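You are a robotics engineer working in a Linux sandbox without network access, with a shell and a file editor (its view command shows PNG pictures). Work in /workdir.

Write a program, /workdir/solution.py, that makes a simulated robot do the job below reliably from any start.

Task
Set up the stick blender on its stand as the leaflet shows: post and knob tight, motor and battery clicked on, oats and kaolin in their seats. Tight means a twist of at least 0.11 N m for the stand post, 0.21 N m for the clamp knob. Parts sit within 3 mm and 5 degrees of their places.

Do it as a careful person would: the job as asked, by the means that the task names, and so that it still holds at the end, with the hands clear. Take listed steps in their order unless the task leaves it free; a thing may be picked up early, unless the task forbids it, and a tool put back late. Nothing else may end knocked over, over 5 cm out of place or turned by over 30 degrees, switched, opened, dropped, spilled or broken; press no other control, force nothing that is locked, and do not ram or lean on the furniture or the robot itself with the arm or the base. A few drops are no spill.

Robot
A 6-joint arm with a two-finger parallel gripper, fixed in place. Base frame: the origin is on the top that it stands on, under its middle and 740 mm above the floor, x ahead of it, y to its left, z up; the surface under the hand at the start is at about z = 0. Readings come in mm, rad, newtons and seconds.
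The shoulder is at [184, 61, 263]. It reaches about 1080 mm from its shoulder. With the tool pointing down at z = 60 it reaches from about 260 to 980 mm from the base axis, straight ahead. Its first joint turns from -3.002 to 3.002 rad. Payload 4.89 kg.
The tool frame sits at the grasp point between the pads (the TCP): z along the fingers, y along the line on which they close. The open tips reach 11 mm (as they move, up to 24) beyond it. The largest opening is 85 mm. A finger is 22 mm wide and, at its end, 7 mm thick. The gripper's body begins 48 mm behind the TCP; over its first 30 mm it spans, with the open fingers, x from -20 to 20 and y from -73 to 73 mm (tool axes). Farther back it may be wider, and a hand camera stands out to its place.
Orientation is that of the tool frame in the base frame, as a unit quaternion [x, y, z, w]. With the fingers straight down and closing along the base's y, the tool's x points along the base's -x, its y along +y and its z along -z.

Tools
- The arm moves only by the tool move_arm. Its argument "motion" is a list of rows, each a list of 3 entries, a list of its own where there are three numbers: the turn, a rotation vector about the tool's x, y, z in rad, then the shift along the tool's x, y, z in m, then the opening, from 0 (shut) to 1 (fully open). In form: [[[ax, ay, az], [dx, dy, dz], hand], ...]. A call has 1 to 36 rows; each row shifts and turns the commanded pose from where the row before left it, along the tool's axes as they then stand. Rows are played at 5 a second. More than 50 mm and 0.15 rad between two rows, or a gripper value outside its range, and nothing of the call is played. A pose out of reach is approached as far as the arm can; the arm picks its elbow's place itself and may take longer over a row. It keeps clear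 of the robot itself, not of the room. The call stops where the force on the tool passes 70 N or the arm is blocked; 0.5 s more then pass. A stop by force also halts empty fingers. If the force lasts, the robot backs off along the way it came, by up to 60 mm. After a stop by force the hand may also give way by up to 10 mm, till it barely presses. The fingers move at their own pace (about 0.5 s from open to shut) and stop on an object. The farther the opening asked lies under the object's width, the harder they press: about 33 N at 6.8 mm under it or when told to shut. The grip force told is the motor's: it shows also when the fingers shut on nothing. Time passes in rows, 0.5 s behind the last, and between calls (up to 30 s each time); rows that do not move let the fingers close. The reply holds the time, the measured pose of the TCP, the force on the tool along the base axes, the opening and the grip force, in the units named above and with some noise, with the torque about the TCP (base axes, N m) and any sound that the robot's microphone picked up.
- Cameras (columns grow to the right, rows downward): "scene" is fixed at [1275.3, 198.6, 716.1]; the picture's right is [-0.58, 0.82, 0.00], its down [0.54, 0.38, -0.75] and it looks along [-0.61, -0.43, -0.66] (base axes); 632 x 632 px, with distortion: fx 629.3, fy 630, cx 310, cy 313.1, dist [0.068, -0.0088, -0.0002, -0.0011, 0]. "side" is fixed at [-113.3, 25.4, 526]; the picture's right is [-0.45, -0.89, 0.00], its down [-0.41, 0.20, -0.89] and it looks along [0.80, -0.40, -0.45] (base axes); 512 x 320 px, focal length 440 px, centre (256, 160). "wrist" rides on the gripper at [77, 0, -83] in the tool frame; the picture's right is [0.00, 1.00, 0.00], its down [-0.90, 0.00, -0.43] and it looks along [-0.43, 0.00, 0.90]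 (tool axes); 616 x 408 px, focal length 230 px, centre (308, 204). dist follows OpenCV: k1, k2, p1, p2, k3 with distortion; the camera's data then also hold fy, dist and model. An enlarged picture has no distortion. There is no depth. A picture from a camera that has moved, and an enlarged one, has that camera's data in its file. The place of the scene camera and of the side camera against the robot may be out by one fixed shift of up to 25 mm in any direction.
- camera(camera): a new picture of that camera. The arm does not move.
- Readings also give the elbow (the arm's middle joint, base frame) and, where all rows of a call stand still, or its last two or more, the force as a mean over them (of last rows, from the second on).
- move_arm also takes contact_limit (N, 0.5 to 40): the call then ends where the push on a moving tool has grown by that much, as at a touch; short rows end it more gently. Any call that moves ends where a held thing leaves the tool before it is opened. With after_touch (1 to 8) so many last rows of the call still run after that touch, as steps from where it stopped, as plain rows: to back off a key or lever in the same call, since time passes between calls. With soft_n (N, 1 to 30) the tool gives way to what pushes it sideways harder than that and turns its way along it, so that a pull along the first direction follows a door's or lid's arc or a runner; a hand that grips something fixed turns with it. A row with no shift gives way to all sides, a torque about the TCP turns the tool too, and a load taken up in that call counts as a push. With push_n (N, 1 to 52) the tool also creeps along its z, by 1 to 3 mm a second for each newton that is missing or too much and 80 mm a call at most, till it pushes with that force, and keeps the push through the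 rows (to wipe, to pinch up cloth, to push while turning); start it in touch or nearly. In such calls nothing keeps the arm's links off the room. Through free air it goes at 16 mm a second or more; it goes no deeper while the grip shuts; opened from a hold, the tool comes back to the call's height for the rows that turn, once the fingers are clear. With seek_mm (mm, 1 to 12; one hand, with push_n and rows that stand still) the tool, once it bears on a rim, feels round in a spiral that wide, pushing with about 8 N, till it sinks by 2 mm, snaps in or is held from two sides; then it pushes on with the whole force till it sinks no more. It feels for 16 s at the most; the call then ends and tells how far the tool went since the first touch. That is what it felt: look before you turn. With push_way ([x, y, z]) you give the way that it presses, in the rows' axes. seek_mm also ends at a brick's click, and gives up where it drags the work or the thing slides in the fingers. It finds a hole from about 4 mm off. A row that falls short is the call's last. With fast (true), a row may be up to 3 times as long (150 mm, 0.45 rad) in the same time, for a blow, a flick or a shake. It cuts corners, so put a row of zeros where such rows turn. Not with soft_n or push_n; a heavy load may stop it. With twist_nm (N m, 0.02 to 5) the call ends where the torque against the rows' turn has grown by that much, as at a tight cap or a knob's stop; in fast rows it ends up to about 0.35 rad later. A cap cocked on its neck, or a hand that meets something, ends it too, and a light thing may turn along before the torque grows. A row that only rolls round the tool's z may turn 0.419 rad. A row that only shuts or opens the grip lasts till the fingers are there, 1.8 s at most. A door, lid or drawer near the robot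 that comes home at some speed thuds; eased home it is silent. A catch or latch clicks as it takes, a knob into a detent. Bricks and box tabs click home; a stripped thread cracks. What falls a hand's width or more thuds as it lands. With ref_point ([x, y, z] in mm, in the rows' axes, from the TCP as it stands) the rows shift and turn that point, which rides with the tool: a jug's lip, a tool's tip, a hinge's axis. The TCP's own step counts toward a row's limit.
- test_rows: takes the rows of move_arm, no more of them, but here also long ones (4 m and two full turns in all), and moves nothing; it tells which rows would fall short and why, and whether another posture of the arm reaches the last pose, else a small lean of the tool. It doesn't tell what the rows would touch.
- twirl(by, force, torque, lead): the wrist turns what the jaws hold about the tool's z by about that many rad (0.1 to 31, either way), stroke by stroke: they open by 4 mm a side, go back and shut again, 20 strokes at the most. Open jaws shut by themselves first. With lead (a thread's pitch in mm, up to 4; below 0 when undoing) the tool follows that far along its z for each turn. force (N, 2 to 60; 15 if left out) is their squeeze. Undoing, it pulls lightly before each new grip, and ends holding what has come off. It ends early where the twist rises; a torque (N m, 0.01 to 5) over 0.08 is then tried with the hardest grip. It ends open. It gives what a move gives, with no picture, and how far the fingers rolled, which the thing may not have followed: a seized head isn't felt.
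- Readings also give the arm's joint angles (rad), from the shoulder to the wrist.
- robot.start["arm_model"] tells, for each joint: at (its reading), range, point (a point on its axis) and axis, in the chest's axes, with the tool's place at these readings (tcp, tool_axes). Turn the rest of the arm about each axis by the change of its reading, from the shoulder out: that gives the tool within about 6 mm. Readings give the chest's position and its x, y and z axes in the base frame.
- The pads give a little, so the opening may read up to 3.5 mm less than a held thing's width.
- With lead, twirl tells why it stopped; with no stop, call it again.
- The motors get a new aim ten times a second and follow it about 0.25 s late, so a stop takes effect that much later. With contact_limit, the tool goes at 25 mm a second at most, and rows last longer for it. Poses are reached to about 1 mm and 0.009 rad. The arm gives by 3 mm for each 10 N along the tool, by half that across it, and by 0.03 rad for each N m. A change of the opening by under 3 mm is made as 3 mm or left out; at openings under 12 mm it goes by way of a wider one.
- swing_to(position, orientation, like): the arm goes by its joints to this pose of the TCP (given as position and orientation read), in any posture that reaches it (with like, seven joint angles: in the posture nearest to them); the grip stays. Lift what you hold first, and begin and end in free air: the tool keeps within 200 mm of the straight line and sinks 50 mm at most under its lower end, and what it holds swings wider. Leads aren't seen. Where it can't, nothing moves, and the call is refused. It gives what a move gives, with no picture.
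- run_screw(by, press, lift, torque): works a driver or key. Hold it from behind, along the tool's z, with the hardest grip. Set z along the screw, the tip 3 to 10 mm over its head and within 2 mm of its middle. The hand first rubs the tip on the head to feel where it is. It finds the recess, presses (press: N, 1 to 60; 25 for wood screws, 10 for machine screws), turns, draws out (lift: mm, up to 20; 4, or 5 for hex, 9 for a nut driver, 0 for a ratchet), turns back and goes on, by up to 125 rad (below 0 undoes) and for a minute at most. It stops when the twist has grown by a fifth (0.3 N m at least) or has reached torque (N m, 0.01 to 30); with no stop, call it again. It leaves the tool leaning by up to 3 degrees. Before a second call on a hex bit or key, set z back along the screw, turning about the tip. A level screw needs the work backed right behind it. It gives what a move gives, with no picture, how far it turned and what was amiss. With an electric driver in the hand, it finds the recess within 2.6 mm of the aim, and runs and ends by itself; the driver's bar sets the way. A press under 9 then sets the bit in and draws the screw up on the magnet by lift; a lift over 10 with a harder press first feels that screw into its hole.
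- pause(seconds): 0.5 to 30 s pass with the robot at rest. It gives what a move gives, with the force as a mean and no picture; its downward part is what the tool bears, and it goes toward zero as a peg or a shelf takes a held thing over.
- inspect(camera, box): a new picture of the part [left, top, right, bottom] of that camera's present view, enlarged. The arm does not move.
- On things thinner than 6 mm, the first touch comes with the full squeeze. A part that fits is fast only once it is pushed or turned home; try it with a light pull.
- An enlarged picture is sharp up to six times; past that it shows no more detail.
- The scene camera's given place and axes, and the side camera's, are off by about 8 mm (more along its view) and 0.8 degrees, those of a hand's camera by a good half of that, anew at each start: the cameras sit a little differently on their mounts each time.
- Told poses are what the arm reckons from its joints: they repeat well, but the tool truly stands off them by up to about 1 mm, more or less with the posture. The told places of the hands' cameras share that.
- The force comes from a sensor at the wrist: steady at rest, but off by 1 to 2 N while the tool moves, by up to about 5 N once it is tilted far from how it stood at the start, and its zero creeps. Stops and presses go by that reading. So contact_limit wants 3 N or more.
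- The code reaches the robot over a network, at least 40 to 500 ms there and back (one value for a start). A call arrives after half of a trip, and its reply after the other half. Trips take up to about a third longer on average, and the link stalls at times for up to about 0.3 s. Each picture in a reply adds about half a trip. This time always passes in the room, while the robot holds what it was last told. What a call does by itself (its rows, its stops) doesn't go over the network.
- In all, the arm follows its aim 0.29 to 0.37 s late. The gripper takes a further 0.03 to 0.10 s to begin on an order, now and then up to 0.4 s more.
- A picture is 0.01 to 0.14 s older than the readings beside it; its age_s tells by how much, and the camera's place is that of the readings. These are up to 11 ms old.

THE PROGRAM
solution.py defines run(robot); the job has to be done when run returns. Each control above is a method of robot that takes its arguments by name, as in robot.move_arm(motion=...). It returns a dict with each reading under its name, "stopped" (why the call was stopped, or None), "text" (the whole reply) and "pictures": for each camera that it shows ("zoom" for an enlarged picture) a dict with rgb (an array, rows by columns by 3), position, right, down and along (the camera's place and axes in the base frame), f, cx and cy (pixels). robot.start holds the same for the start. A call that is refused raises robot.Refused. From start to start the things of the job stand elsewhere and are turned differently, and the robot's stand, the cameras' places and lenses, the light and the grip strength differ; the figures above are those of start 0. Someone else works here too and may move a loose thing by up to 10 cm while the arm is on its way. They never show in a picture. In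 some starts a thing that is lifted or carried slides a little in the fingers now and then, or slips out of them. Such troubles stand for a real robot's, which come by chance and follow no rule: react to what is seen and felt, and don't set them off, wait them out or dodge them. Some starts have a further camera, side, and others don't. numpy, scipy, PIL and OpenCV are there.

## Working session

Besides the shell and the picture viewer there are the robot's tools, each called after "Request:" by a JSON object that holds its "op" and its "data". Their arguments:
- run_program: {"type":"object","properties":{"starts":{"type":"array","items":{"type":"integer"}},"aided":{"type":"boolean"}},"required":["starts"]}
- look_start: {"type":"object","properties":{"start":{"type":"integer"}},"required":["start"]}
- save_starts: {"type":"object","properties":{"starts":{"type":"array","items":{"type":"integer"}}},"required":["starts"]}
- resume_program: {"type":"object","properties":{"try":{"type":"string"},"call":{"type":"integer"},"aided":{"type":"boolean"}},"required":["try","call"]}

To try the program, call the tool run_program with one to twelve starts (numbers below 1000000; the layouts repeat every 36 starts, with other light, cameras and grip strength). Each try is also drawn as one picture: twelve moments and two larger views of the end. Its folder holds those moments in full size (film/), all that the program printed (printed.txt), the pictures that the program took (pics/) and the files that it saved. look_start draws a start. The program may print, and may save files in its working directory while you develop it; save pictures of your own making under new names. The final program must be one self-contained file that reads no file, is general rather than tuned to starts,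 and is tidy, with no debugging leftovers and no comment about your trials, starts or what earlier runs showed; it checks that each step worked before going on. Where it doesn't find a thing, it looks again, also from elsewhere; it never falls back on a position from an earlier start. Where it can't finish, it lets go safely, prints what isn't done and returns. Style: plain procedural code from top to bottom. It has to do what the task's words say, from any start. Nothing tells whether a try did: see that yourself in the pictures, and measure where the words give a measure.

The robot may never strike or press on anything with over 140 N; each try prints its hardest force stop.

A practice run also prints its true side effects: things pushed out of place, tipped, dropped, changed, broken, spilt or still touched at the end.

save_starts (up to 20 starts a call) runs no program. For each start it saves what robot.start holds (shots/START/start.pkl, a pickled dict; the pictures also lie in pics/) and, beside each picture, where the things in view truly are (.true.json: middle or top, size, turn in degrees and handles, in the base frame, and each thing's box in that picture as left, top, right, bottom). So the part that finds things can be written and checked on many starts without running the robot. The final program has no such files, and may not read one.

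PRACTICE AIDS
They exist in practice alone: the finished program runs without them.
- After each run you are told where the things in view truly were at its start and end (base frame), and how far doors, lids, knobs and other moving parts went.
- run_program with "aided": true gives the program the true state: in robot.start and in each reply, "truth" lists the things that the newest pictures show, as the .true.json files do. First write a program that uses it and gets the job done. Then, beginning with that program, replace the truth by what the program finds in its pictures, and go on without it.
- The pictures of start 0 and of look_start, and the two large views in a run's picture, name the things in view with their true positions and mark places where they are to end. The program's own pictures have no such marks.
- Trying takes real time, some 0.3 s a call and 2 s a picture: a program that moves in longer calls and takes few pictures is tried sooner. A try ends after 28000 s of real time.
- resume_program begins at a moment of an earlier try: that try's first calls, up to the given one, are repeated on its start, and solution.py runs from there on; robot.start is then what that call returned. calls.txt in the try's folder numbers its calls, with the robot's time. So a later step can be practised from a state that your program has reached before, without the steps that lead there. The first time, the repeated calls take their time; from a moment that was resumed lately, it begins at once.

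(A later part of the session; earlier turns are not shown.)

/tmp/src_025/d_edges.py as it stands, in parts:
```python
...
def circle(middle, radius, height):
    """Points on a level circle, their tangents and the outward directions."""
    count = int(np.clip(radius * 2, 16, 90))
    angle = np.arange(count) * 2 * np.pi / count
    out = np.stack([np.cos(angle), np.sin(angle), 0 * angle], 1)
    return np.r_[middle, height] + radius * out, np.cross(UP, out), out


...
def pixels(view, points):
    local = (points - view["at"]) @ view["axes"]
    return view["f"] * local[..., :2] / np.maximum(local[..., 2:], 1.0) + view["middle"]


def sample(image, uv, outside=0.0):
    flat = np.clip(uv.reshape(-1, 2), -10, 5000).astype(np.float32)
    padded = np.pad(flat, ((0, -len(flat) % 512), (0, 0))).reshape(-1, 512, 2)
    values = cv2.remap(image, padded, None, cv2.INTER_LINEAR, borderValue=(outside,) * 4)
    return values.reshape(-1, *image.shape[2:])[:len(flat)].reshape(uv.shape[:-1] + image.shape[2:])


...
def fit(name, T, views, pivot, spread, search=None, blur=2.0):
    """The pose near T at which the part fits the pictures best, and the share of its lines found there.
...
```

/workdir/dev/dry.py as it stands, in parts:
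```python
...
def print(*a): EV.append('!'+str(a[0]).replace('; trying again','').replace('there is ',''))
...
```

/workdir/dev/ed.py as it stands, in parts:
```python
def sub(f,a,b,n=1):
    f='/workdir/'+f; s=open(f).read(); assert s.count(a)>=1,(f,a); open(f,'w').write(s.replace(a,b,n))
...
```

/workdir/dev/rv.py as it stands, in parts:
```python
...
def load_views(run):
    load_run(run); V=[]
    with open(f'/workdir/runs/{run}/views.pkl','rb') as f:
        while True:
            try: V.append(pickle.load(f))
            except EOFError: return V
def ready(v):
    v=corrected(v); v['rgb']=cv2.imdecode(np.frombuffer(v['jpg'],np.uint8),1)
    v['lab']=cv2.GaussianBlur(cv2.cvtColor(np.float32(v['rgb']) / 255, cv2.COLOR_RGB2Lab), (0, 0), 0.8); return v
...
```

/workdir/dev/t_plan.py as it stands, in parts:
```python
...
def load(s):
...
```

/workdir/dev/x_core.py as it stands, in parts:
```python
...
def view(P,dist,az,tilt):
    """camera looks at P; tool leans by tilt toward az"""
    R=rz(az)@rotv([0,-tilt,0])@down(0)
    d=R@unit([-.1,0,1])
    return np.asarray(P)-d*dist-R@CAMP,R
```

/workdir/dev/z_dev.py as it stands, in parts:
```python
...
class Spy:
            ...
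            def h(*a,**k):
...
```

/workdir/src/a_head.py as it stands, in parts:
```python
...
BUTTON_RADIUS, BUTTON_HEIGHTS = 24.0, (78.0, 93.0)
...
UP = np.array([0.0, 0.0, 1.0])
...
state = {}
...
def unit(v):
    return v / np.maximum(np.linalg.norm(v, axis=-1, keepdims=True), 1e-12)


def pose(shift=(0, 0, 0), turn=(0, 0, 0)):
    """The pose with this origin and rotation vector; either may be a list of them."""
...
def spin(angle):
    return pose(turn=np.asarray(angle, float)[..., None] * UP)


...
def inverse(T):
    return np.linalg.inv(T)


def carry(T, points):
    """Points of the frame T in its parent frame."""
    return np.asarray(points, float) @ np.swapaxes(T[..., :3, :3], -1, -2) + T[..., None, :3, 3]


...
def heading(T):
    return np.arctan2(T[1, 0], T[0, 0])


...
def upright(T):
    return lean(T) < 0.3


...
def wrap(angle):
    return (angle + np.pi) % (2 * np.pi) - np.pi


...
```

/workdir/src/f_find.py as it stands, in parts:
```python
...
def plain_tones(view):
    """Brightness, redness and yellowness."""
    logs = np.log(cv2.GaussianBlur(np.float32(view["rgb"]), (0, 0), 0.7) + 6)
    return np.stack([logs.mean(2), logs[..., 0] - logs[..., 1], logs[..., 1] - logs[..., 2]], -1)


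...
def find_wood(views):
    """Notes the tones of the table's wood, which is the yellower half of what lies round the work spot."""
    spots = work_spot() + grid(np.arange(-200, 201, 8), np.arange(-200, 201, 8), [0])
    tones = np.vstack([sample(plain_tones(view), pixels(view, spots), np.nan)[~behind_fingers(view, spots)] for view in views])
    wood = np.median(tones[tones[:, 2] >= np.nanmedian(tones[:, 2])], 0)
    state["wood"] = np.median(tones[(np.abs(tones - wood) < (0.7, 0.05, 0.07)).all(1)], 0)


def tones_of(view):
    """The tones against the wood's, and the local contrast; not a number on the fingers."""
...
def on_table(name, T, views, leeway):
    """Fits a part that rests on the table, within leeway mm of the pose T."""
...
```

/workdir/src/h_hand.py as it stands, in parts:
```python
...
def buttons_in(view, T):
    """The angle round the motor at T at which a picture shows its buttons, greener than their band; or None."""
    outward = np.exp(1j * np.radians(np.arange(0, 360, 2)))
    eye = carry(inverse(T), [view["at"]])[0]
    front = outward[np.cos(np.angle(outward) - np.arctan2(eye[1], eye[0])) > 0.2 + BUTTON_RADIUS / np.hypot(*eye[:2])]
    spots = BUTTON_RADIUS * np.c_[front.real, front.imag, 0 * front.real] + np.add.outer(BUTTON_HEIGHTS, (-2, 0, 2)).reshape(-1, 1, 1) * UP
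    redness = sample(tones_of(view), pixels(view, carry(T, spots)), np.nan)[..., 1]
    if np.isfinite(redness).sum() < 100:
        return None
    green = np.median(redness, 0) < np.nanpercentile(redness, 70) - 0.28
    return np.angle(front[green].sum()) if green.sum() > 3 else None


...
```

```bash
cd /workdir; cat src/i_steps.py; cat dev/build.sh dev/dry2.sh
```

```text
# ---------------------------------------------------------------- keeping track of the stand

def seat_of(name):
    """The part's pose on the base, as the leaflet has it."""
    spot, height = STEPS[name][:2]
    return state["poses"]["base"] @ pose((*spot, height)) @ spin(-np.pi / 2 * (name == "motor"))


def places_for(name):
    """The poses in which the part may be put on, in line with what it goes onto."""
    seat, poses = seat_of(name), state["poses"]
    if name in UNDER:
        under = poses[UNDER[name]]
        off = 0.7 * (under[:3, 3] + under[:3, 2] * (seat[2, 3] - under[2, 3]) - seat[:3, 3]) * (1, 1, 0)
        if name == "holder":
            post = seat @ pose((0, HOLDER_SPAN, 0))
            return (post @ spin(np.clip(off @ seat[:3, 0] / HOLDER_SPAN, -0.04, 0.04)) @ inverse(post) @ seat)[None]
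        seat = pose(off) @ seat
    return seat @ spin(np.radians(np.arange(0, 1 if name in ("jug", "motor") else 360, 15)))


def shifted(name, T):
    """How far a point of the thing is, at the most, from where it was."""
    return np.linalg.norm(corners_of(name, T) - corners_of(name, state["poses"][name]), axis=1).max()


def stand_stays(name):
    """Whether a picture shows the base, or else what the held part goes onto, where it was."""
    for other in ["base"] + [UNDER[name] for _ in range(name in UNDER)]:
        T = state["poses"][other]
        T, share = on_table(other, T, [look(corners_of(other, T))], 6)
        if share > 0.35:
            return shifted(other, T) < 3
    return False


def follow_base(views):
    """Measures the base in these pictures, or else in new ones, and follows it if it has moved."""
    base = state["poses"]["base"]
    T, share = on_table("base", base, views, 6) if views else (base, 0)
    if share < 0.35:
        views = []
        for _ in range(3):
            go_to_see("base", base, 430, views)
            views.append(look())
        chart = chart_of(views, base[:2, 3] - 330, base[:2, 3] + 330, 4.0)
        guesses = [base] + [T for _, T in candidates(chart, "base", np.eye(4), inside_table(chart["cells"]) > 20, 3)]
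        T, share = max((on_table("base", guess, views, 16) for guess in guesses), key=lambda result: result[1])
        T, share = on_table("base", T, [look(corners_of("base", T))] + views, 4)
        if share < 0.28:
            raise Trouble("the base is not to be found")
    if shifted("base", T) > 2.2:
        for name in state["done"]:
            state["poses"][name] = T @ inverse(base) @ state["poses"][name]
        state["poses"]["base"] = T


def measure(name, views, leaning=0.015):
    """Measures a part on the stand anew; True if the pictures show it."""
    T = state["poses"][name]
    steps, turns = np.linspace(-3, 3, 5), name in ("jug", "holder")
    T, share = fit(name, T, views, T @ pose((0, 0, HEIGHTS[name] / 2 * (name != "holder"))), (2, 2, 2, leaning, leaning, 0.06 * turns),
                   grid(steps, steps, steps, [0], [0], steps / 30 if turns else [0]), blur=1.5)
    if share > 0.25:
        state["poses"][name] = T
    return share > 0.25


def sits(name, slack=2.5):
    """Whether the part, as last measured, is within slack mm of where the leaflet has it."""
    off = inverse(seat_of(name)) @ state["poses"][name]
    middle = np.array([0, 0, HEIGHTS[name] / 2 * (name != "holder")])
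    miss = carry(off, [middle])[0] - middle
    turned = abs(heading(off)) if name in ("jug", "holder") else 0
    return np.linalg.norm(miss[:2]) < slack and abs(miss[2] + 0.6) < slack + 0.8 and max(lean(off), turned) < slack / 45


def inspect_step(name, slack):
    """Looks at the part that has just been put on from two sides or more; True if it is seen there."""
    shown = [name] + {"lid": ["shaft"], "holder": ["shaft"], "knob": ["shaft", "holder"]}.get(name, [])
    views, wide, seen = [], [], False
    for count in range(4):
        if count:
            go_to_see(name, state["poses"][name], 280, views)
        views.append(look(np.vstack([corners_of(part, state["poses"][part]) for part in shown])))
        wide.append(look(corners_of("base", state["poses"]["base"])))
        if count:
            follow_base(wide)
            seen = measure(name, views)
            for part in shown[1:]:
                measure(part, views, leaning=0)
            if seen and sits(name, slack):
                break
    return seen


# ---------------------------------------------------------------- fastening

def press(force, rows=8, **options):
    """Pushes the held part straight down with this force; True if it clicks."""
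    down = -state["tool"][2, :3]
    follow(np.array([state["tool"]]), rows, push_n=force, push_way=down.tolist(), **options)
    return "heard:" in state["reply"]["text"] and "thud" not in state["reply"]["text"]


def ease_in(place, allowed):
    """Helps the held part down with a light push; True if it is no higher than allowed then."""
    for options in ({}, {"soft_n": 2}, {"seek_mm": 3}):
        if height_over(place) > allowed:
            press(8, **options)
    return height_over(place) <= allowed


def twist_felt():
    return np.dot(state["reply"]["torque"], -state["tool"][:3, 2])


def tighten(name):
    """Turns the snug part on in one firm grip, by ever smaller steps; True if it is tight then."""
    aim, least, stiffness, _ = THREADS[name]
    zeros = []
    for _ in range(3):
        set_opening(WIDTHS[name] + 8, rest=1)
        zeros.append(twist_felt())
    set_opening(WIDTHS[name] - 12, rest=2)
    felt, turned = [0.0, 0.0], 0.0
    while np.mean(felt[-2:]) < aim and turned < 1.35 * aim / stiffness + 0.1:
        step = np.clip(0.45 * (aim - felt[-1]) / stiffness, 0.014 / stiffness, 0.06 / stiffness)
        move(state["aim"] @ spin(step), rest=2)
        felt.append(twist_felt() - np.mean(zeros))
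        turned += step
    return np.convolve(felt, (0.5, 0.5)).max() > least


def screw_on(name, place):
    """Turns the part, which stands on its thread, till it is tight."""
    high = np.clip(height_over(place), 0, THREADS[name][3])
    state["held"], state["poses"][name] = None, place
    over = pose(place[:3, 3] + sum(GRIP_HEIGHTS[name]) * UP) @ facing(bearing_of(place[:3, 3]))
    set_opening(WIDTHS[name] + 12, rest=1)
    move(raised(over, high) @ spin(heading(inverse(over) @ state["tool"])), 2.0)
    snug = False
    for _ in range(16):
        set_opening(WIDTHS[name] + 12, rest=1)
        roll = -1.0 if snug else joints_for(state["tool"])[0][5]
        follow(swung(state["tool"], raised(over, high) @ spin(roll - joints_for(over)[0][5])))
        settle(state["aim"])
        if snug and tighten(name):
            state["fastened"].add(name)
            return let_go(name)
        if not snug:
            before = state["tool"][2, 3]
            reply = take_in(state["robot"].twirl(by=16, force=12, torque=0.07, lead=PITCH))
            state["aim"], state["opening"] = state["tool"], reply["grip_width"]
            high = max(high - (before - state["tool"][2, 3]), 0)
            if reply["grip_width"] < WIDTHS[name] + 2:
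                let_go(name)
                raise Trouble(f"the {name} has left its thread")
        snug = not snug and bool(reply["stopped"])
    let_go(name)
    raise Stuck(f"the {name} does not get tight")


def click_on(name, place):
    """Pushes the held part home, ever harder, till it clicks."""
    for force in (12, 22, 28):
        clicked = press(force, 10)
        if clicked:
            press(force, 4)
            break
    press(2, 6)
    let_go(name)
    if not clicked:
        push_home(name, place)
    state["fastened"].add(name)


def push_home(name, place):
    """Presses on the part's top with the shut fingers."""
    tips = pose(place[:3, 3] + HEIGHTS[name] * UP) @ pose(turn=turn_of(state["tool"])) @ pose((0, 0, -tip_reach(0)))
    set_opening(0, rest=2)
    travel(raised(tips, 25))
    settle(raised(tips, 25))
    move(raised(state["aim"], -30), 1.5, contact_limit=4)
    clicked = press(20, 8) | press(34, 10)
    press(2, 6)
    high = state["tool"][2, 3] - tips[2, 3]
    move(raised(state["tool"], 30), 10.0)
    if not clicked and not -5 < high < 2.5:
        raise Trouble(f"the {name} does not click on")


# ---------------------------------------------------------------- the job

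def bring(name):
    """Takes the part and brings it over its seat; gives its pose there."""
    rise, looked = STEPS[name][2], False
    for _ in range(5):
        if not state["held"]:
            take(name)
        places = places_for(name)
        cost = cost_at(places @ inverse(state["held"][1]), name, rise, room(), spare_at_seat(name) - 3)
        for place in places[np.argsort(cost)[:min(np.isfinite(cost).sum(), 6)]]:
            if hover(place, rise):
                check_hold()
                if looked or stand_stays(name):
                    return place
                follow_base([])
                looked = True
                break
        else:
            set_down()
    raise Trouble(f"there is no way to put the {name} on")


def put_on(name, slack):
    """One try at a step of the leaflet."""
    rise, free = STEPS[name][2:]
    resting = THREADS[name][3] if name in THREADS else CLICKED.get(name, 0.0)
    if not state["held"]:
        take(name)
    if caught(name, held_pose()):
        place = min(places_for(name), key=lambda T: abs(heading(inverse(T) @ held_pose())))
        move(raised(place, height_over(place)) @ inverse(state["held"][1]), 2.0)
    else:
        place = bring(name)
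        lower(place, rise, free, resting)
    if not ease_in(place, resting + 2.0):
        move(raised(place, rise) @ inverse(state["held"][1]), 5.0)
        if not stand_stays(name):
            follow_base([])
        raise Trouble(f"the {name} does not go down to its seat")
    if name in THREADS:
        screw_on(name, place)
    elif name in CLICKED:
        click_on(name, place)
    else:
        let_go(name)
    state["poses"][name] = place
    if not inspect_step(name, slack):
        search_for(name)
    if not sits(name, 6.0 if name in state["fastened"] else slack):
        raise Trouble(f"the {name} does not sit in its place")


def recover(name):
    """After a mishap, finds out where the parts are; True if the named one sits in its place after all."""
    take_in(state["robot"].pause(seconds=1.0))
    state["aim"] = state["tool"]
    lost = [part for part in STEPS if part not in state["poses"]] + [name] * (name in state["fastened"])
    if state["held"]:
        part = state["held"][0]
        if in_hand():
            lost.remove(part)
            if part != name:
                set_down()
        elif holding():
            put_down_anyhow()
        else:
            let_go(part)
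    for part in dict.fromkeys(lost):
        search_for(part)
    if name in state["fastened"] and sits(name, 6.0):
        return True
    state["fastened"].discard(name)
    return name in lost and name not in THREADS and name not in CLICKED and sits(name, 2.2)


def do_step(name):
    for count, slack in enumerate((2.2, 2.5, 2.8, 3.0, 3.0, 3.0, 3.0)):
        try:
            if not (count and recover(name)):
                put_on(name, slack)
            return
        except Trouble as trouble:
            print(f"{trouble}; trying again")
    raise Trouble(f"the {name} could not be put on")


def clear_off():
    """Puts down what the hand holds and takes it up and away."""
    for way_down in (set_down, put_down_anyhow, lambda: let_go(state["held"][0])):
        try:
            if state["held"]:
                way_down()
            travel(aloft(state["tool"], 480, 480), insist=False)
            return
        except (Trouble, state["robot"].Refused) as trouble:
            print(trouble)


def run(robot):
    state.clear()
    state.update(robot=robot, poses={}, done=[], fastened=set(), fixtures=[], leaflets=[], clutter=[], held=None, unknown=True,
                 seat=np.zeros(6), told_shift=np.zeros(3), opening=FULL_OPENING)
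    take_in(robot.start)
    state["aim"] = state["tool"]
    try:
        survey()
        for name in STEPS:
            do_step(name)
            state["done"].append(name)
    except (Trouble, Stuck, robot.Refused) as trouble:
        print(f"Stopped: {trouble}")
    clear_off()
    missing = [name for name in STEPS if name not in state["done"]]
    astray = [name for name in state["done"] if not sits(name, 3.0)]
    if astray:
        print("Not quite in place: " + ", ".join(astray))
    print("Not done: " + ", ".join(missing) if missing else "The blender is set up.")
#!/bin/bash
cd /workdir; cat src/*.py "${@/#/dev/}" > solution.py; python3 -m py_compile solution.py
#!/bin/bash
cd /workdir; export OMP_NUM_THREADS=1
timeout 570 python3 dev/dry.py "list($1)[::2]" > /tmp/d1.txt 2>&1 & timeout 570 python3 dev/dry.py "list($1)[1::2]" > /tmp/d2.txt 2>&1; wait; cat /tmp/d1.txt /tmp/d2.txt | cut -c1-3000
```

```bash
cd /workdir; cat dev/z_dev.py; cat dev/dry.py; cat dev/rv.py dev/t_btn2.py dev/env.py dev/ed.py dev/ev.sh dev/lg.sh; nproc
```

```text
# ---------------------------------------------------------------- DEV ONLY
import time, pickle, traceback
np.set_printoptions(precision=2, suppress=True, linewidth=170)
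SH={'stand post':'post','blender motor':'motor','stand blender shaft':'shaft','splash lid':'lid','holder arm':'holder','oats dose jar':'oats','kaolin dose jar':'kaolin','clamp knob':'knob','battery pack':'battery','blending jug':'jug','blender stand base':'base'}
LOG=[]
def log(*a):
    s=' '.join(('%.2f'%x if isinstance(x,float) else str(x)) for x in a)
    with open('log.txt','a') as f: f.write('%6.1f %s\n'%(state['reply']['time_s'] if 'reply' in state else 0,s))
def tpose(t):
    n=SH[t['name']]; T=pose((*t['centre'][:2],0),(0,0,np.radians(t['yaw'])))
    if n=='post' and t['tilt']>45: return T@spin(-np.pi/2*(t['centre'][2]>15))@lying('post')@pose((0,0,-4))
    if n=='motor' and t['tilt']>45: return T@pose((0,0,23),(0,np.pi/2,0))@pose((0,0,-58))@spin(np.pi)
    if n=='holder': return T@pose((0,-37.25,0))
    if n=='jug': return T@pose((4.5,0,0))
    return T
def rep(tag):
    r=state['reply']
    extra=[l for l in r['text'].split('\n') if not l.startswith(('time_s','position','orientation','force:','torque','grip_w','gripper_f','joint a','elbow','chest','joints allow'))]
    mf=[l[12:] for l in extra if l.startswith('mean force')]; extra=[l[:110] for l in extra if not l.startswith(('mean force','stopped'))]
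    log(tag,np.array(r['position']),'F',mf[0] if mf else r['force'],'T',r['torque'],'w',r['grip_width'],(r['stopped'] or '')[:75],' | '.join(extra))
def draw(name,v,T,U,who):
    im=v['rgb'][:,:,::-1].copy()
    for P,c in((T,(0,0,255)),(U,(0,255,0))):
        for u in pixels(v,carry(P,visible_lines(name,P,v)[0])): cv2.circle(im,(int(u[0]*8),int(u[1]*8)),6,c,-1,cv2.LINE_AA,3)
    state['nfit']=state.get('nfit',0)+1
    cv2.imwrite('f%03d_%s_%s.jpg'%(state['nfit'],name,who),im)
def dev_wrap():
    g=globals()
    import sys
    ti=g['take_in']
    def take_in_(reply):
        r=ti(reply); fr=sys._getframe(1); names=[]
        while fr and len(names)<4:
            if fr.f_code.co_name not in('follow','run','take_in_'): names.append(fr.f_code.co_name)
            fr=fr.f_back
        rep('<'.join(names[:2])); return r
    g['take_in']=take_in_
    ft=g['fit']
    def fit_(name,T,views,*a,**k):
        t=time.process_time(); U,share=ft(name,T,views,*a,**k)
        who=sys._getframe(1).f_code.co_name; state['fits']=state.get('fits',[])[-40:]+[(U,share)]
        if who!='base_edges' and not state.get('quiet'):
            log('  fit',who,name,'share',float(share),'at',U[:3,3],'moved',U[:3,3]-T[:3,3],'turn',np.degrees(turn_of(U@inverse(T))))
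            if name!='leaflet': draw(name,views[0],T,U,who)
        return U,share
    g['fit']=fit_
    cf=g['confirm']
    def confirm_(name,T):
        state['quiet']=True; sure,U=cf(name,T); state['quiet']=False
        log('  confirm',name,'up' if upright(T) else 'lying','sure',float(sure),'at',carry(U,[(0,0,MIDDLES.get(name,0))])[0],'yaw %.0f'%np.degrees(heading(U)),'from',carry(T,[(0,0,MIDDLES.get(name,0))])[0],'share/col',state.get('lastshare'),state.get('lastcol'))
        draw(name,state['lastview'],T,U,'confirm'); return sure,U
    g['confirm']=confirm_
    cs=g['colour_score']
    def colour_score_(name,T,view):
        c=cs(name,T,view); state['lastcol']='%.2f'%c; state['lastview']=view; state['lastshare']='%.2f'%max([sh for U,sh in state['fits'][-40:] if U is T]+[0]); return c
    g['colour_score']=colour_score_
    pc=g['plan_carry']
    def plan_carry_(name,*a,**k):
        t=time.process_time(); p=pc(name,*a,**k)
        if p is None: log('  plan',name,None,time.process_time()-t)
        else:
            A=state['poses'][name]@p[0]; B=p[1]@p[0]
            log('  plan',name,'pick',A[:3,3],A[:3,2],'place',B[:3,3],B[:3,2],time.process_time()-t)
        return p
    g['plan_carry']=plan_carry_
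class Spy:
    def __init__(s,r): s.r=r; s.start=r.start; s.Refused=r.Refused; s.T={}; s.L={}; s.note(r.start)
    def note(s,reply):
        for t in reply.get('truth') or []:
            n=SH.get(t['name'],t['name']); v=np.array([*t['centre'],t.get('yaw',0),t.get('tilt',0)],float); o=s.T.get(n)
            held=state.get('held') and state['held'][0]==n
            if o is not None and not held and (np.abs(v[:3]-s.L[n][:3]).max()>=3 or abs(v[4]-s.L[n][4])>=3): log('TRUTH',n,s.L[n],'->',v); s.L[n]=v
            if o is None or held: s.L[n]=v
            s.T[n]=v
        state['truth']=s.T
        return reply
    def __getattr__(s,k):
        f=getattr(s.r,k)
        return lambda *a,**kw: s.note(f(*a,**kw))
_run=run
def run(robot):
    dev_wrap(); g=globals()
    for fn in ('lower','sits','follow_base','stand_stays','at_seat','push_home','put_down_anyhow','inspect_step','search_for','find_buttons','recover','set_down','press','do_step','tighten'):
        def w(f,fn):
            def h(*a,**k):
                if fn in('search_for','recover','set_down','do_step','push_home','put_down_anyhow'): log('##',fn,*[x for x in a if isinstance(x,str)])
                if fn=='follow_base': B0=state['poses']['base']
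                r=f(*a,**k)
                if fn=='lower': log('HIGH',state['held'][0],float(height_over(a[0])))
                if fn=='at_seat' or fn=='stand_stays' and not r: log('##',fn,a[0],r)
                if fn=='press': log('PRESSED',a,k,held_pose()[:3,3],r)
                if fn=='sits': off=inverse(seat_of(a[0]))@state['poses'][a[0]]; log('SITS',a[0],r,off[:3,3],np.degrees(turn_of(off)),'pose',state['poses'][a[0]][:3,3],'truth',state.get('truth',{}).get(a[0]))
                if fn=='tighten': log('TIGHT',a[0],r,'truth',state.get('truth',{}).get('post'),state.get('truth',{}).get('holder'))
                if fn=='inspect_step' and a[0]=='knob': log('AFTERKNOB',[(n,(inverse(seat_of(n))@state['poses'][n])[:2,3]) for n in('holder','shaft')])
                if fn=='follow_base' and B0 is not state['poses']['base']: log('BASE moved',state['poses']['base'][:3,3],np.degrees(heading(state['poses']['base'])))
                if fn=='find_buttons': log('BUTTONS',float(np.degrees(heading(state['poses']['motor']))),state.get('truth',{}).get('motor'))
                return r
            return h
        g[fn]=w(g[fn],fn)
    lk=g['look']; VS=[]
    def look_(*a,**k):
        import sys
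        v=lk(*a,**k); w={k:x for k,x in v.items() if k not in('lab','rgb')}
        w.update(jpg=cv2.imencode('.jpg',v['rgb'],[1,96,cv2.IMWRITE_JPEG_SAMPLING_FACTOR,cv2.IMWRITE_JPEG_SAMPLING_FACTOR_444])[1].tobytes(),t=state['reply']['time_s'],who=sys._getframe(1).f_code.co_name,poses=dict(state['poses']),truth=dict(state.get('truth',{})))
        with open('views.pkl','ab') as f: pickle.dump(w,f)
        return v
    g['look']=look_
    st=g['settle']
    def settle_(T,*a):
        st(T,*a); e=inverse(T)@state['tool']; a=inverse(T)@state['aim']; log('SETTLE left',e[:3,3],turn_of(e)*1000,'aim',a[:3,3],turn_of(a)*1000)
    g['settle']=settle_
    import builtins
    def print_(*a): log('PRINT',*a); builtins.print(*a)
    g['print']=print_
    try: _run(Spy(robot))
    except Exception: log(traceback.format_exc()); builtins.print(traceback.format_exc()[-600:])
    log('cpu',time.process_time()); dev_save()
def dev_begin(robot):
    dev_wrap()
    state.update(robot=robot,poses={},fixtures=[],leaflets=[],clutter=[],held=None,unknown=True,seat=np.zeros(6),told_shift=np.zeros(3),opening=85.)
    take_in(robot.start); state['aim']=state['tool']
def dev_save(name='state.pkl'):
    pickle.dump({k:v for k,v in state.items() if k not in('robot','reply','lastview','fits')},open(name,'wb'))
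# dry.py first last : kinematic dry run of the job on shuffled layouts
exec(open('/workdir/dev/rv.py').read())
import sys,time
RUNS=['017_start%d'%s for s in(1,5,6)]+['021_start%d'%s for s in(8,9,10,11,13,16,17,40,43,51)]+['014_start%d'%s for s in(20,38,54,57,84,95)]+['016_start0','016_start3']
exec(open('/workdir/dev/t_lay.py').read().split("if __name__")[0].split('\n',1)[1])
def layout(run):
    f=f'/tmp/lay_{run}.pkl'
    if not os.path.exists(f) and run[:3] in('014','016'):
        s=int(run[9:])%36; P={SH[n]:truth_pose(SH[n],[*t['centre'],t['yaw'],t['tilt']]) for n,t in things(s).items() if n in SH}
        if run[:3]=='014':
            vs=pickle.load(open(f'/workdir/runs/{run}/survey.pkl','rb'))[0]; [v.update(lab=cv2.GaussianBlur(cv2.cvtColor(np.float32(v['rgb'])/255,cv2.COLOR_RGB2Lab),(0,0),0.8)) for v in vs]; state.clear(); state.update(poses={},clutter=[],unknown=False); map_room(vs); state['clutter']=[]
        else: load_run(run); state['leaflets']=state['leaflets'][:2]
        pickle.dump(({k:state[k] for k in('fixtures','leaflets','clutter','table')},P),open(f,'wb'))
    if not os.path.exists(f):
        V=load_views(run); P=([v['poses'] for v in V if len(v['poses'])==11]+[state['poses']])[0]
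        pickle.dump(({k:state[k] for k in('fixtures','leaflets','clutter','table')},P),open(f,'wb'))
    return pickle.load(open(f,'rb'))
class Fake:
    Refused=KeyError
    def __init__(s,T): s.T=T; s.w=85.; s.rows=0; s.obj=None
    def reply(s): return dict(position=s.T[:3,3],orientation=Rotation.from_matrix(s.T[:3,:3]).as_quat(),grip_width=s.w,stopped=None,text='',time_s=s.rows/5,torque=np.zeros(3))
    def pause(s,**k): return s.reply()
    def move_arm(s,motion,**k):
        r=None
        for turn,shift,o in motion:
            assert np.linalg.norm(turn)<0.15 and np.linalg.norm(shift)<0.05
            U=s.T@pose(np.array(shift)*1000,turn); s.rows+=1
            if 'contact_limit' in k and state['held'] and state.get('floor') is not None and (U@state['held'][1])[2,3]<state['floor'] and U[2,3]<s.T[2,3]:
                s.T=raised(U,state['floor']-(U@state['held'][1])[2,3]); r=s.reply(); r['stopped']='touch'; return r
            q,ok=joints_for(U)
            if not ok and q[2]<0.01: EV.append('reach')
            s.T=U; s.w=max(o*85,WIDTHS[state['cur']] if o*85<WIDTHS[state['cur']] and state.get('tips') is None else 0)
        return s.reply()
EV=[]
def look(*a,**k): return {'at':carry(state['tool'],[CAMERA_AT])[0]}
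def in_hand(l=6):
    n,h=state['held']
    if state.pop('fresh',0): state['held']=n,pose(rng.normal(0,1,3)*(1,0.3,1),rng.normal(0,0.02,3)*(0.3*(n in('jug','holder')),1,2*(n=='jug')))@h
    return True
_g=grasp
def grasp(n,g):
    if n!=state['step']: EV.append('moved '+n)
    state['cur']=n; state['fresh']=1; state['floor']=None; EV.append('g'); _g(n,g)
def still_there(n,l): state['poses'][n]=pose((*rng.normal(0,0.4,2),0))@state['poses'][n]; return True
def stand_stays(n): return True
def find_buttons():
    T=state['poses']['motor']; vs=[]
    for _ in range(2): go_to_see('motor',T,260,vs,steep=0.5); vs.append(look())
    if np.linalg.norm(vs[0]['at']-vs[1]['at'])<1: EV.append('nosee')
    if state.get('bt') is None or np.linalg.norm(state['bt']-T[:3,3])>5: state['poses']['motor']=pose(T[:3,3])@spin(rng.uniform(0,7)); state['bt']=T[:3,3]
def inspect_step(n,s): v=[look()]; go_to_see(n,state['poses'][n],280,v); return True
_l=lower
def lower(p,r,f=6.,e=0.): state['floor']=p[2,3]+e; _l(p,r,f,e); state['floor']=None
def press(f,rows=8,**k): return True
def screw_on(n,place):
    state['held'],state['poses'][n]=None,place
    over=pose(place[:3,3]+sum(GRIP_HEIGHTS[n])*UP)@facing(bearing_of(place[:3,3]))
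    if not joints_for(raised(over,THREADS[n][3]))[1]: EV.append('screwreach')
    move(over@spin(heading(inverse(over)@state['tool']))); state['fastened'].add(n); let_go(n)
_d=detours
def detours(*a):
    EV.append('D'); yield from _d(*a)
def search_for(n): raise Stuck('search')
_p=print
_pc=plan_carry
def plan_carry_(n,pl,*a):
    p=_pc(n,pl,*a)
    if os.environ.get('V')==n: _p(n,'seat' if a[-1] else 'halt',state['poses'][n][:3,3].round(),'up' if upright(state['poses'][n]) else 'lying',None if p is None else ((state['poses'][n]@p[0])[:3,2],p[1][:3,3].round(),upright(p[1]),(p[1]@p[0])[:3,2]))
    return p
def print(*a): EV.append('!'+str(a[0]).replace('; trying again','').replace('there is ',''))
for seed in (eval(sys.argv[1]) if __name__=='__main__' else ()):
    rng=np.random.default_rng(seed); run=RUNS[seed%21]; fix,P=layout(run); fix['leaflets']=[T for T in fix['leaflets'] if abs(wrap(heading(T)-heading(fix['leaflets'][0])))<0.4]+[pose((130,-420,0))@spin(np.pi)]*(run[:3] in('016','017') and run[9:]!='1' and run[9:]!='3'); state.clear(); state.update(fix); state['fixtures']=sum(map(leaflet_boxes,fix['leaflets']),[])+fix['fixtures'][-1:]; EV.clear()
    state.update(poses=dict(P),done=[],fastened=set(),held=None,unknown=False,opening=85.,cur='post')
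    if seed>=21:
        names=[n for n in P if n!='base']; spots=[carry(P[n],[(0,40*(n=='holder'),MIDDLES.get(n,0))])[0]*(1,1,0) for n in names]; state['poses']={'base':P['base']}
        for n in sorted(names,key=lambda n:-HEIGHTS[n]*(n in('post','motor'))-300*(n=='jug')-100*(n in('lid','holder'))):
            for k in range(3000):
                rest=lying(n) if n in('post','motor') and not upright(P[n]) else pose((0,-40*(n=='holder'),0))
                T=pose(spots[rng.integers(10)]+(*rng.normal(0,12+k/20,2),0))@spin(rng.uniform(0,7))@rest
                if overlap(n,T)<-14 and inside_table(part_balls(n,T)[:,:3]).min()>15 and 360<np.linalg.norm(T[:2,3]-SHOULDER[:2])<910: break
            state['poses'][n]=T
    R=Fake(pose((385,-357,444))@facing(-0.8)); state['robot']=R; take_in(R.reply()); state['aim']=state['tool']; t0=time.process_time(); out=[]
    for n in STEPS:
        state['cur']=state['step']=n; EV.clear()
        try: do_step(n); state['done'].append(n)
        except (Trouble,Stuck) as e: EV.append('FAIL')
        ev=[e for e in dict.fromkeys(EV) if e not in('g','D')]; g=EV.count('g')
        if ev or g>1+(n in('post','motor')): out.append(f"{n}[{g} {' '.join(ev)}]")
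        if n not in state['done']: dev_save(f'/tmp/dry_{seed}.pkl'); break
    _p(*([seed,'L%d'%(int(run[9:])%36),*out] if out else ['.']),end='; ',flush=True)
exec(open('/workdir/dev/env.py').read())
import json,os
def load_run(run):
    d=f'/workdir/runs/{run}/'
    st=pickle.load(open(d+'state.pkl','rb')); state.clear(); state.update(st); state['reply']={'time_s':0,'grip_width':30}; state['held']=None; state['unknown']=False
    times={int(l.split()[0]):float(l.split()[1]) for l in open(d+'calls.txt') if l[0].isdigit()}
    P=[]
    for f in sorted(glob.glob(d+'pics/*.json')):
        n=int(os.path.basename(f).split('_')[0])
        if n and 'true' not in f: P.append((times.get(n,0),f))
    return sorted(P)
def load_view(f,width=30):
    p=json.load(open(f)); p['rgb']=cv2.imread(f[:-5]+'.png')[:,:,::-1].copy()
    view=as_view(p); turned=view['axes']@CAMERA_AXES.T
    view["tool"] = pose(view["at"] - state["told_shift"] - turned @ CAMERA_AT, Rotation.from_matrix(turned).as_rotvec())
    balls = tool_balls(width); balls = balls[(balls[:, 2] > -80) & (balls[:, 0] < 30)]
    view["fingers"] = np.c_[carry(view["tool"], balls[:, :3]), balls[:, 3]]; view['held']=None
    return corrected(view)
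def load_views(run):
    load_run(run); V=[]
    with open(f'/workdir/runs/{run}/views.pkl','rb') as f:
        while True:
            try: V.append(pickle.load(f))
            except EOFError: return V
def ready(v):
    v=corrected(v); v['rgb']=cv2.imdecode(np.frombuffer(v['jpg'],np.uint8),1)
    v['lab']=cv2.GaussianBlur(cv2.cvtColor(np.float32(v['rgb']) / 255, cv2.COLOR_RGB2Lab), (0, 0), 0.8); return v
def truth_pose(n,t):
    inv={v:k for k,v in SH.items()}; T=tpose({'name':inv[n],'centre':t[:3],'yaw':t[3],'tilt':t[4]})
    if t[4]<45: T[2,3]=t[2]-{'base':15,'holder':7}.get(n,HEIGHTS[n]/2)
    return T
exec(open('/workdir/dev/rv.py').read())
angles = np.radians(np.arange(0, 360, 2)); outward = np.c_[np.cos(angles), np.sin(angles), 0 * angles]
for d in sorted(glob.glob('/workdir/runs/02[1-3]_start*')):
    run=os.path.basename(d)
    if not os.path.exists(d+'/views.pkl') or not os.path.exists(d+'/state.pkl'): continue
    V=load_views(run); out=[]
    for v in V:
        if v['who']=='find_buttons' and 'motor' in v['truth']:
            v=ready(v); t=v['truth']['motor']; T=pose((t[0],t[1],0))
            state['poses']=v['poses']
            tones=tones_of(v); sight=unit((v['at']-T[:3,3])*(1,1,0)); front=outward@sight>0.3
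            S=np.array([sample(tones,pixels(v,T[:3,3]+BUTTON_RADIUS*outward+(h+o)*UP),np.nan) for h in BUTTON_HEIGHTS for o in(-2,0,2)])
            band=np.nanmedian(np.array([sample(tones,pixels(v,T[:3,3]+23*outward[front]+h*UP),np.nan) for h in range(75,100,3)]).reshape(-1,4),0)
            old=np.where(front,likeness(S,'green').mean(0),0); g=np.where(front,np.median(band[1]-S[...,1],0),0)
            true=np.radians(t[3]-90); k=np.nanargmax(g); c=np.cos(true-np.arctan2(sight[1],sight[0]))
            out.append('c%.1f old%.1f g%.2f%s'%(c,np.nanmax(old),g[k],' e%.0f'%np.degrees(wrap(np.angle((np.where(g>g[k]/2,g,0)*np.exp(1j*angles)).sum())-true)) if c>0.2 else ''))
    if out: print(run[4:],'; '.join(out))
import glob
for _f in sorted(glob.glob('/workdir/src/*.py')): exec(compile(open(_f).read(),_f,'exec'))
exec(open('/workdir/dev/z_dev.py').read())
def log(*a): print(*[('%.2f'%x if isinstance(x,float) else x) for x in a])
def sub(f,a,b,n=1):
    f='/workdir/'+f; s=open(f).read(); assert s.count(a)>=1,(f,a); open(f,'w').write(s.replace(a,b,n))
def redef(f,name,new):
    import re
    f='/workdir/'+f; s=open(f).read(); m=re.search(r'^def %s\(.*?(?=^def |^# ---|\Z)'%name,s,re.S|re.M); assert m,name
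    open(f,'w').write(s[:m.start()]+(new.strip('\n')+'\n\n\n' if new else '')+s[m.end():])
#!/bin/bash
# ev.sh rundir [pattern]
grep -E "${2:-##|TIGHT|AFTERK|HIGH|PRESSED|SITS|BASE|BUTTONS|PRINT|TRUTH|cpu|stopped in.*(limit|left|blocked)}" /workdir/runs/$1/log.txt | sed -E 's/ +/ /g; s/\[ /[/g; s/ \]/]/g' | cut -c1-${3:-190}
#!/bin/bash
# lg.sh RUN t0 t1 [width] [exclude]
awk -v a=$2 -v b=$3 '$1+0>=a && $1+0<=b' /workdir/runs/$1/log.txt | grep -vE "${5:-SETTLE|plan .* None}" | sed -E 's/ +/ /g; s/\[ /[/g; s/ \]/]/g; s/ T \[[^]]*\]//; s/the commanded pose is now//' | cut -c1-${4:-170}
2
```

```bash
cd /workdir; cat > dev/t_btn3.py <<'EOF'
exec(open('/workdir/dev/rv.py').read())
for d in sorted(glob.glob('/workdir/runs/02[2-5]_start*')):
    run=os.path.basename(d)
    if not os.path.exists(d+'/views.pkl') or not os.path.exists(d+'/state.pkl'): continue
    V=load_views(run); out=[]
    state['wood']=None
    W=[ready(v) for v in V[:6] if v['who']=='overlook']
    class R: start={'pictures':{'scene':json.load(open(glob.glob(d+'/pics/000_scene.json')[0]))}} if glob.glob(d+'/pics/000_scene.json') else None
    if R.start is None: print(run,'no scene'); continue
    state['robot']=R; find_wood(W)
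    for k,v in enumerate(V):
        if v['who']=='find_buttons' and 'motor' in v['truth']:
            v=ready(v); t=v['truth']['motor']; T=pose((t[0],t[1],0))@spin(np.radians(t[3]-90)); state['poses']=v['poses']
            a=buttons_in(v,T); c=unit((v['at']-T[:3,3])*(1,1,0))@T[:3,0]
            out.append('c%.1f:%s'%(c,'-' if a is None else '%.0f'%np.degrees(a)))
        if v['who']=='in_hand' and v['held'] and v['held'][0]=='motor' and upright(v['held'][1]):
            v=ready(v); h=inverse(v['tool'])@v['held'][1]; state['poses']=v['poses']
            if h[0,0]>0.6:
                a=buttons_in(v,v['held'][1]); t=v['truth']['motor']
                out.append('H:%s/true%.0f'%('-' if a is None else '%.0f'%np.degrees(a),np.degrees(wrap(np.radians(t[3]-90)-heading(v['held'][1])))))
    if out: print(run[4:],' '.join(out))
EOF
python3 dev/t_btn3.py 2>&1 | tail -40
```

```text
start18 c0.0:- c0.9:-0 c0.4:-7 c-1.0:- c-0.6:- c0.8:-0 c-0.5:- c-0.5:- c0.9:1
start19 c-0.2:- c0.6:2 c1.0:1
start48 c0.2:- c0.6:2 c1.0:2
start50 c-0.3:- c0.4:5 c1.0:-0
start52 c-0.0:- c1.0:-0 H:4/true1 H:4/true1 H:5/true1
start79 c-0.3:- c0.5:2 c1.0:-3 H:6/true0 H:6/true1 H:7/true1
start82 c-0.0:- c0.3:-8 c-0.9:- c-0.4:- c1.0:1
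start87 c0.2:- c-0.4:- c0.3:-6 c0.9:1 H:-7/true-0 H:-7/true0 H:-7/true0
start115 c-0.3:- c0.5:3 c1.0:-1 H:8/true0 H:8/true0 H:8/true0
start120 c-0.4:- c1.0:1
start123 c0.3:- c1.0:-3 H:-3/true-0 H:-3/true0 H:-3/true0
start58 c-0.9:- c-1.0:- c-0.5:- c0.9:-1
start59 c-0.2:- c0.5:-8 c1.0:-0
start93 c0.1:- c0.8:-0 c1.0:1 H:3/true0 H:3/true1 H:3/true1
```

```bash
cd /workdir; cat > dev/t_btn4.py <<'EOF'
exec(open('/workdir/dev/rv.py').read())
ims=[]
for run in ['023_start52','023_start79','023_start87','025_start115','025_start123','025_start93']:
    d='/workdir/runs/'+run
    if not os.path.exists(d): 
        d=glob.glob('/workdir/runs/02*_'+run[4:])[-1]; run=os.path.basename(d)
    V=load_views(run)
    v=[v for v in V if v['who']=='in_hand' and v['held'] and v['held'][0]=='motor' and upright(v['held'][1]) and (inverse(v['tool'])@v['held'][1])[0,0]>0.6][-1]
    v=ready(v); T=v['held'][1]; im=v['rgb'][:,:,::-1].copy()
    for h in BUTTON_HEIGHTS:
        for a in np.radians(np.arange(-60,61,10)):
            u=pixels(v,carry(T,[(24*np.cos(a),24*np.sin(a),h)]))[0]; cv2.circle(im,(int(u[0]*8),int(u[1]*8)),12,(0,0,255) if abs(a)<0.01 else (255,0,0),-1,cv2.LINE_AA,3)
    h=inverse(v['tool'])@T; print(run,np.degrees(np.arctan2(h[1,0],h[0,0])),im.shape)
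    ims.append(cv2.resize(im,(616,408)))
cv2.imwrite('/tmp/a.png',np.vstack([np.hstack(ims[:3]),np.hstack(ims[3:])]))
EOF
python3 dev/t_btn4.py
```

```text
023_start52 30.000195887788283 (408, 616, 3)
023_start79 30.095541997011903 (408, 616, 3)
023_start87 -29.99972496604572 (408, 616, 3)
025_start115 30.080792480962188 (408, 616, 3)
025_start123 -30.000475926765542 (408, 616, 3)
025_start93 30.000098720767873 (408, 616, 3)
```

View /tmp/a.png

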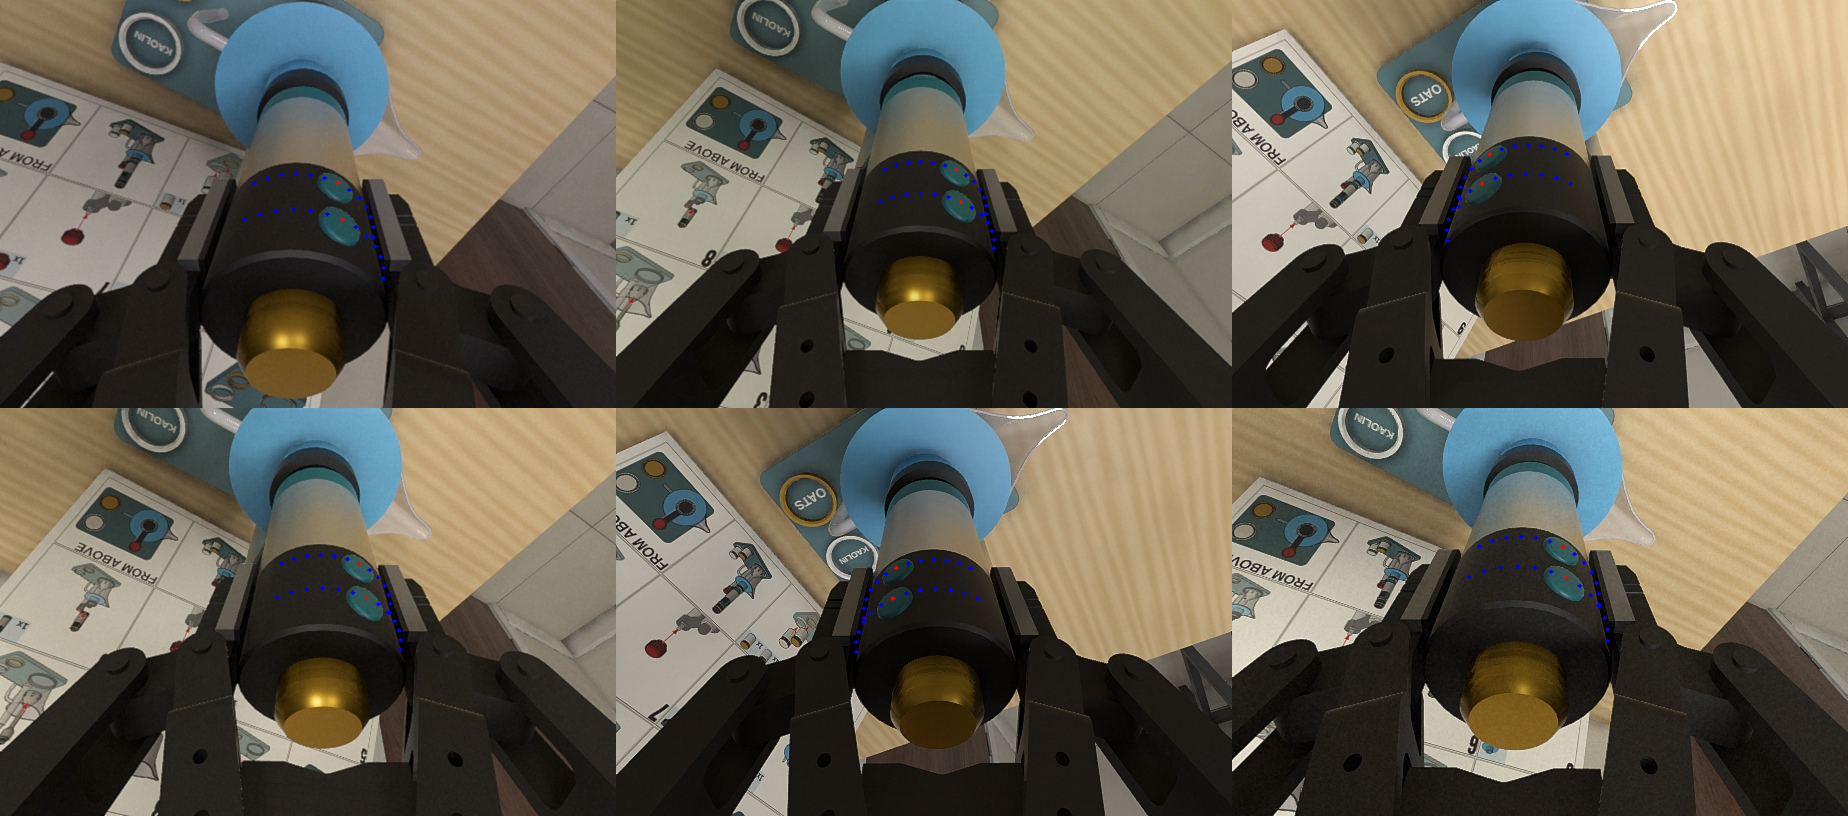

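```bash
cd /workdir; cat > dev/t_btn5.py <<'EOF'
exec(open('/workdir/dev/rv.py').read())
C=[]
if not os.path.exists('/tmp/btn.pkl'):
  for d in sorted(glob.glob('/workdir/runs/02[1-5]_start*')):
    run=os.path.basename(d)
    if not os.path.exists(d+'/views.pkl') or not os.path.exists(d+'/state.pkl'): continue
    V=load_views(run)
    for k,v in enumerate(V):
        if v['who']=='find_buttons' and 'motor' in v['truth'] and v['truth']['motor'][4]<5:
            v=ready(v); t=v['truth']['motor']; state['poses']=v['poses']; state['clutter']=[]; T=on_table('motor',pose((t[0],t[1],0)),[v],3)[0]@spin(np.radians(t[3]-90))
            C.append((run,'T',v,T))
        if v['who']=='in_hand' and v['held'] and v['held'][0]=='motor' and upright(v['held'][1]):
            v=ready(v); h=inverse(v['tool'])@v['held'][1]; state['poses']=v['poses']; t=v['truth']['motor']
            if h[0,0]>0.6:
                pivot=v['tool']; T,sh=fit('motor',v['held'][1],[v],pivot,(2,0.5,2,0.003,0.04,0),blur=1.5)
                C.append((run,'H',v,T@spin(np.radians(t[3]-90)-heading(T))))
  for c in C: c[2].pop('lab'); c[2].pop('jpg')
  pickle.dump(C,open('/tmp/btn.pkl','wb'))
C=pickle.load(open('/tmp/btn.pkl','rb'))
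def btn(view,T,R,H,lim=0.2):
    outward = np.exp(1j * np.radians(np.arange(0, 360, 1)))
    eye = carry(inverse(T), [view["at"]])[0]
    front = outward[np.cos(np.angle(outward) - np.arctan2(eye[1], eye[0])) > lim + R / np.hypot(*eye[:2])]
    spots = R * np.c_[front.real, front.imag, 0 * front.real] + np.add.outer(H, (-2, 0, 2)).reshape(-1, 1, 1) * UP
    redness = sample(view['pt'], pixels(view, carry(T, spots)), np.nan)[..., 1]
    if np.isfinite(redness).sum() < 100: return None
    green = np.median(redness, 0) < np.nanpercentile(redness, 70) - 0.28
    return np.angle(front[green].sum()) if green.sum() > 6 else None
for c in C: c[2]['pt']=plain_tones(c[2])
for R,H in [(24,(78,93)),(25,(78,93)),(24,(79.5,95)),(25,(79.5,95)),(26,(79.5,95)),(25,(80.5,96))]:
    e={'T':[],'H':[]}
    for run,k,v,T in C:
        eye = carry(inverse(T), [v["at"]])[0]; off=np.arctan2(eye[1],eye[0])
        if abs(off)<0.7:
            a=btn(v,T,R,H); e[k].append((np.sign(off)*np.degrees(a) if a is not None else np.nan))
    print(R,H,*['%s n%d mean %.1f sd %.1f max %.1f nan %d'%(k,len(x),np.nanmean(x),np.nanstd(x),np.nanmax(np.abs(x)),np.isnan(x).sum()) for k,x in e.items()])
EOF
python3 dev/t_btn5.py 2>&1 | tail
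```

```text
24 (78, 93) T n22 mean 0.0 sd 0.4 max 0.5 nan 0 H n22 mean -0.1 sd 0.4 max 0.5 nan 0
25 (78, 93) T n22 mean 0.9 sd 0.6 max 2.0 nan 0 H n22 mean 2.0 sd 0.8 max 4.0 nan 0
24 (79.5, 95) T n22 mean 0.3 sd 0.4 max 1.0 nan 0 H n22 mean 0.6 sd 0.4 max 1.5 nan 0
25 (79.5, 95) T n22 mean 1.2 sd 0.8 max 2.5 nan 0 H n22 mean 2.2 sd 0.6 max 3.5 nan 0
26 (79.5, 95) T n22 mean 1.8 sd 1.4 max 4.0 nan 0 H n22 mean 4.1 sd 1.1 max 6.5 nan 0
25 (80.5, 96) T n22 mean 1.1 sd 0.8 max 2.5 nan 0 H n22 mean 2.5 sd 0.6 max 4.0 nan 0
```

```bash
cd /workdir; python3 - <<'EOF'
exec(open('dev/ed.py').read())
sub('src/h_hand.py','outward = np.exp(1j * np.radians(np.arange(0, 360, 2)))','outward = np.exp(1j * np.radians(np.arange(360)))')
sub('src/h_hand.py','redness = sample(tones_of(view), pixels','redness = sample(plain_tones(view), pixels')
sub('src/h_hand.py','if green.sum() > 3 else None','if green.sum() > 6 else None')
EOF
cat >> dev/rv.py <<'EOF'
def load_all(run):
    V=load_views(run)
    class R: start={'pictures':{'scene':json.load(open(f'/workdir/runs/{run}/pics/000_scene.json'))}}
    state['robot']=R
    if state.get('wood') is None: find_wood([ready(v) for v in V[:6] if v['who']=='overlook'])
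    return V
EOF
cat > dev/t_lj.py <<'EOF'
exec(open('/workdir/dev/rv.py').read())
V=load_all('025_start112')
L=[(k,v) for k,v in enumerate(V) if v['t']>530]
print([(k,v['who'],round(v['t'])) for k,v in L][:40])
print(L[5][1]['truth']['jug'])
ims=[cv2.resize(ready(v)['rgb'][:,:,::-1],(462,306)) for k,v in L[:12]]
cv2.imwrite('/tmp/a.png',np.vstack([np.hstack(ims[k:k+4]) for k in(0,4,8)]))
EOF
python3 dev/t_lj.py
```

```text
[(50, 'search_for', 541), (51, 'search_for', 546), (52, 'search_for', 552), (53, 'confirm', 556), (54, 'confirm', 556), (55, 'confirm', 556), (56, 'overlook', 584), (57, 'overlook', 587), (58, 'overlook', 590), (59, 'overlook', 594), (60, 'overlook', 597), (61, 'overlook', 600), (62, 'confirm', 608), (63, 'confirm', 608), (64, 'confirm', 608), (65, 'overlook', 633), (66, 'overlook', 636), (67, 'overlook', 640), (68, 'overlook', 644), (69, 'overlook', 647), (70, 'overlook', 650), (71, 'confirm', 657), (72, 'confirm', 657), (73, 'confirm', 677), (74, 'overlook', 692), (75, 'overlook', 695), (76, 'overlook', 699), (77, 'overlook', 702), (78, 'overlook', 706), (79, 'overlook', 709), (80, 'confirm', 717), (81, 'confirm', 717), (82, 'confirm', 717), (83, 'overlook', 743), (84, 'overlook', 746), (85, 'overlook', 750), (86, 'overlook', 753), (87, 'overlook', 756), (88, 'overlook', 760), (89, 'confirm', 767)]
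[ 802. -215.   44. -105.   84.]
```

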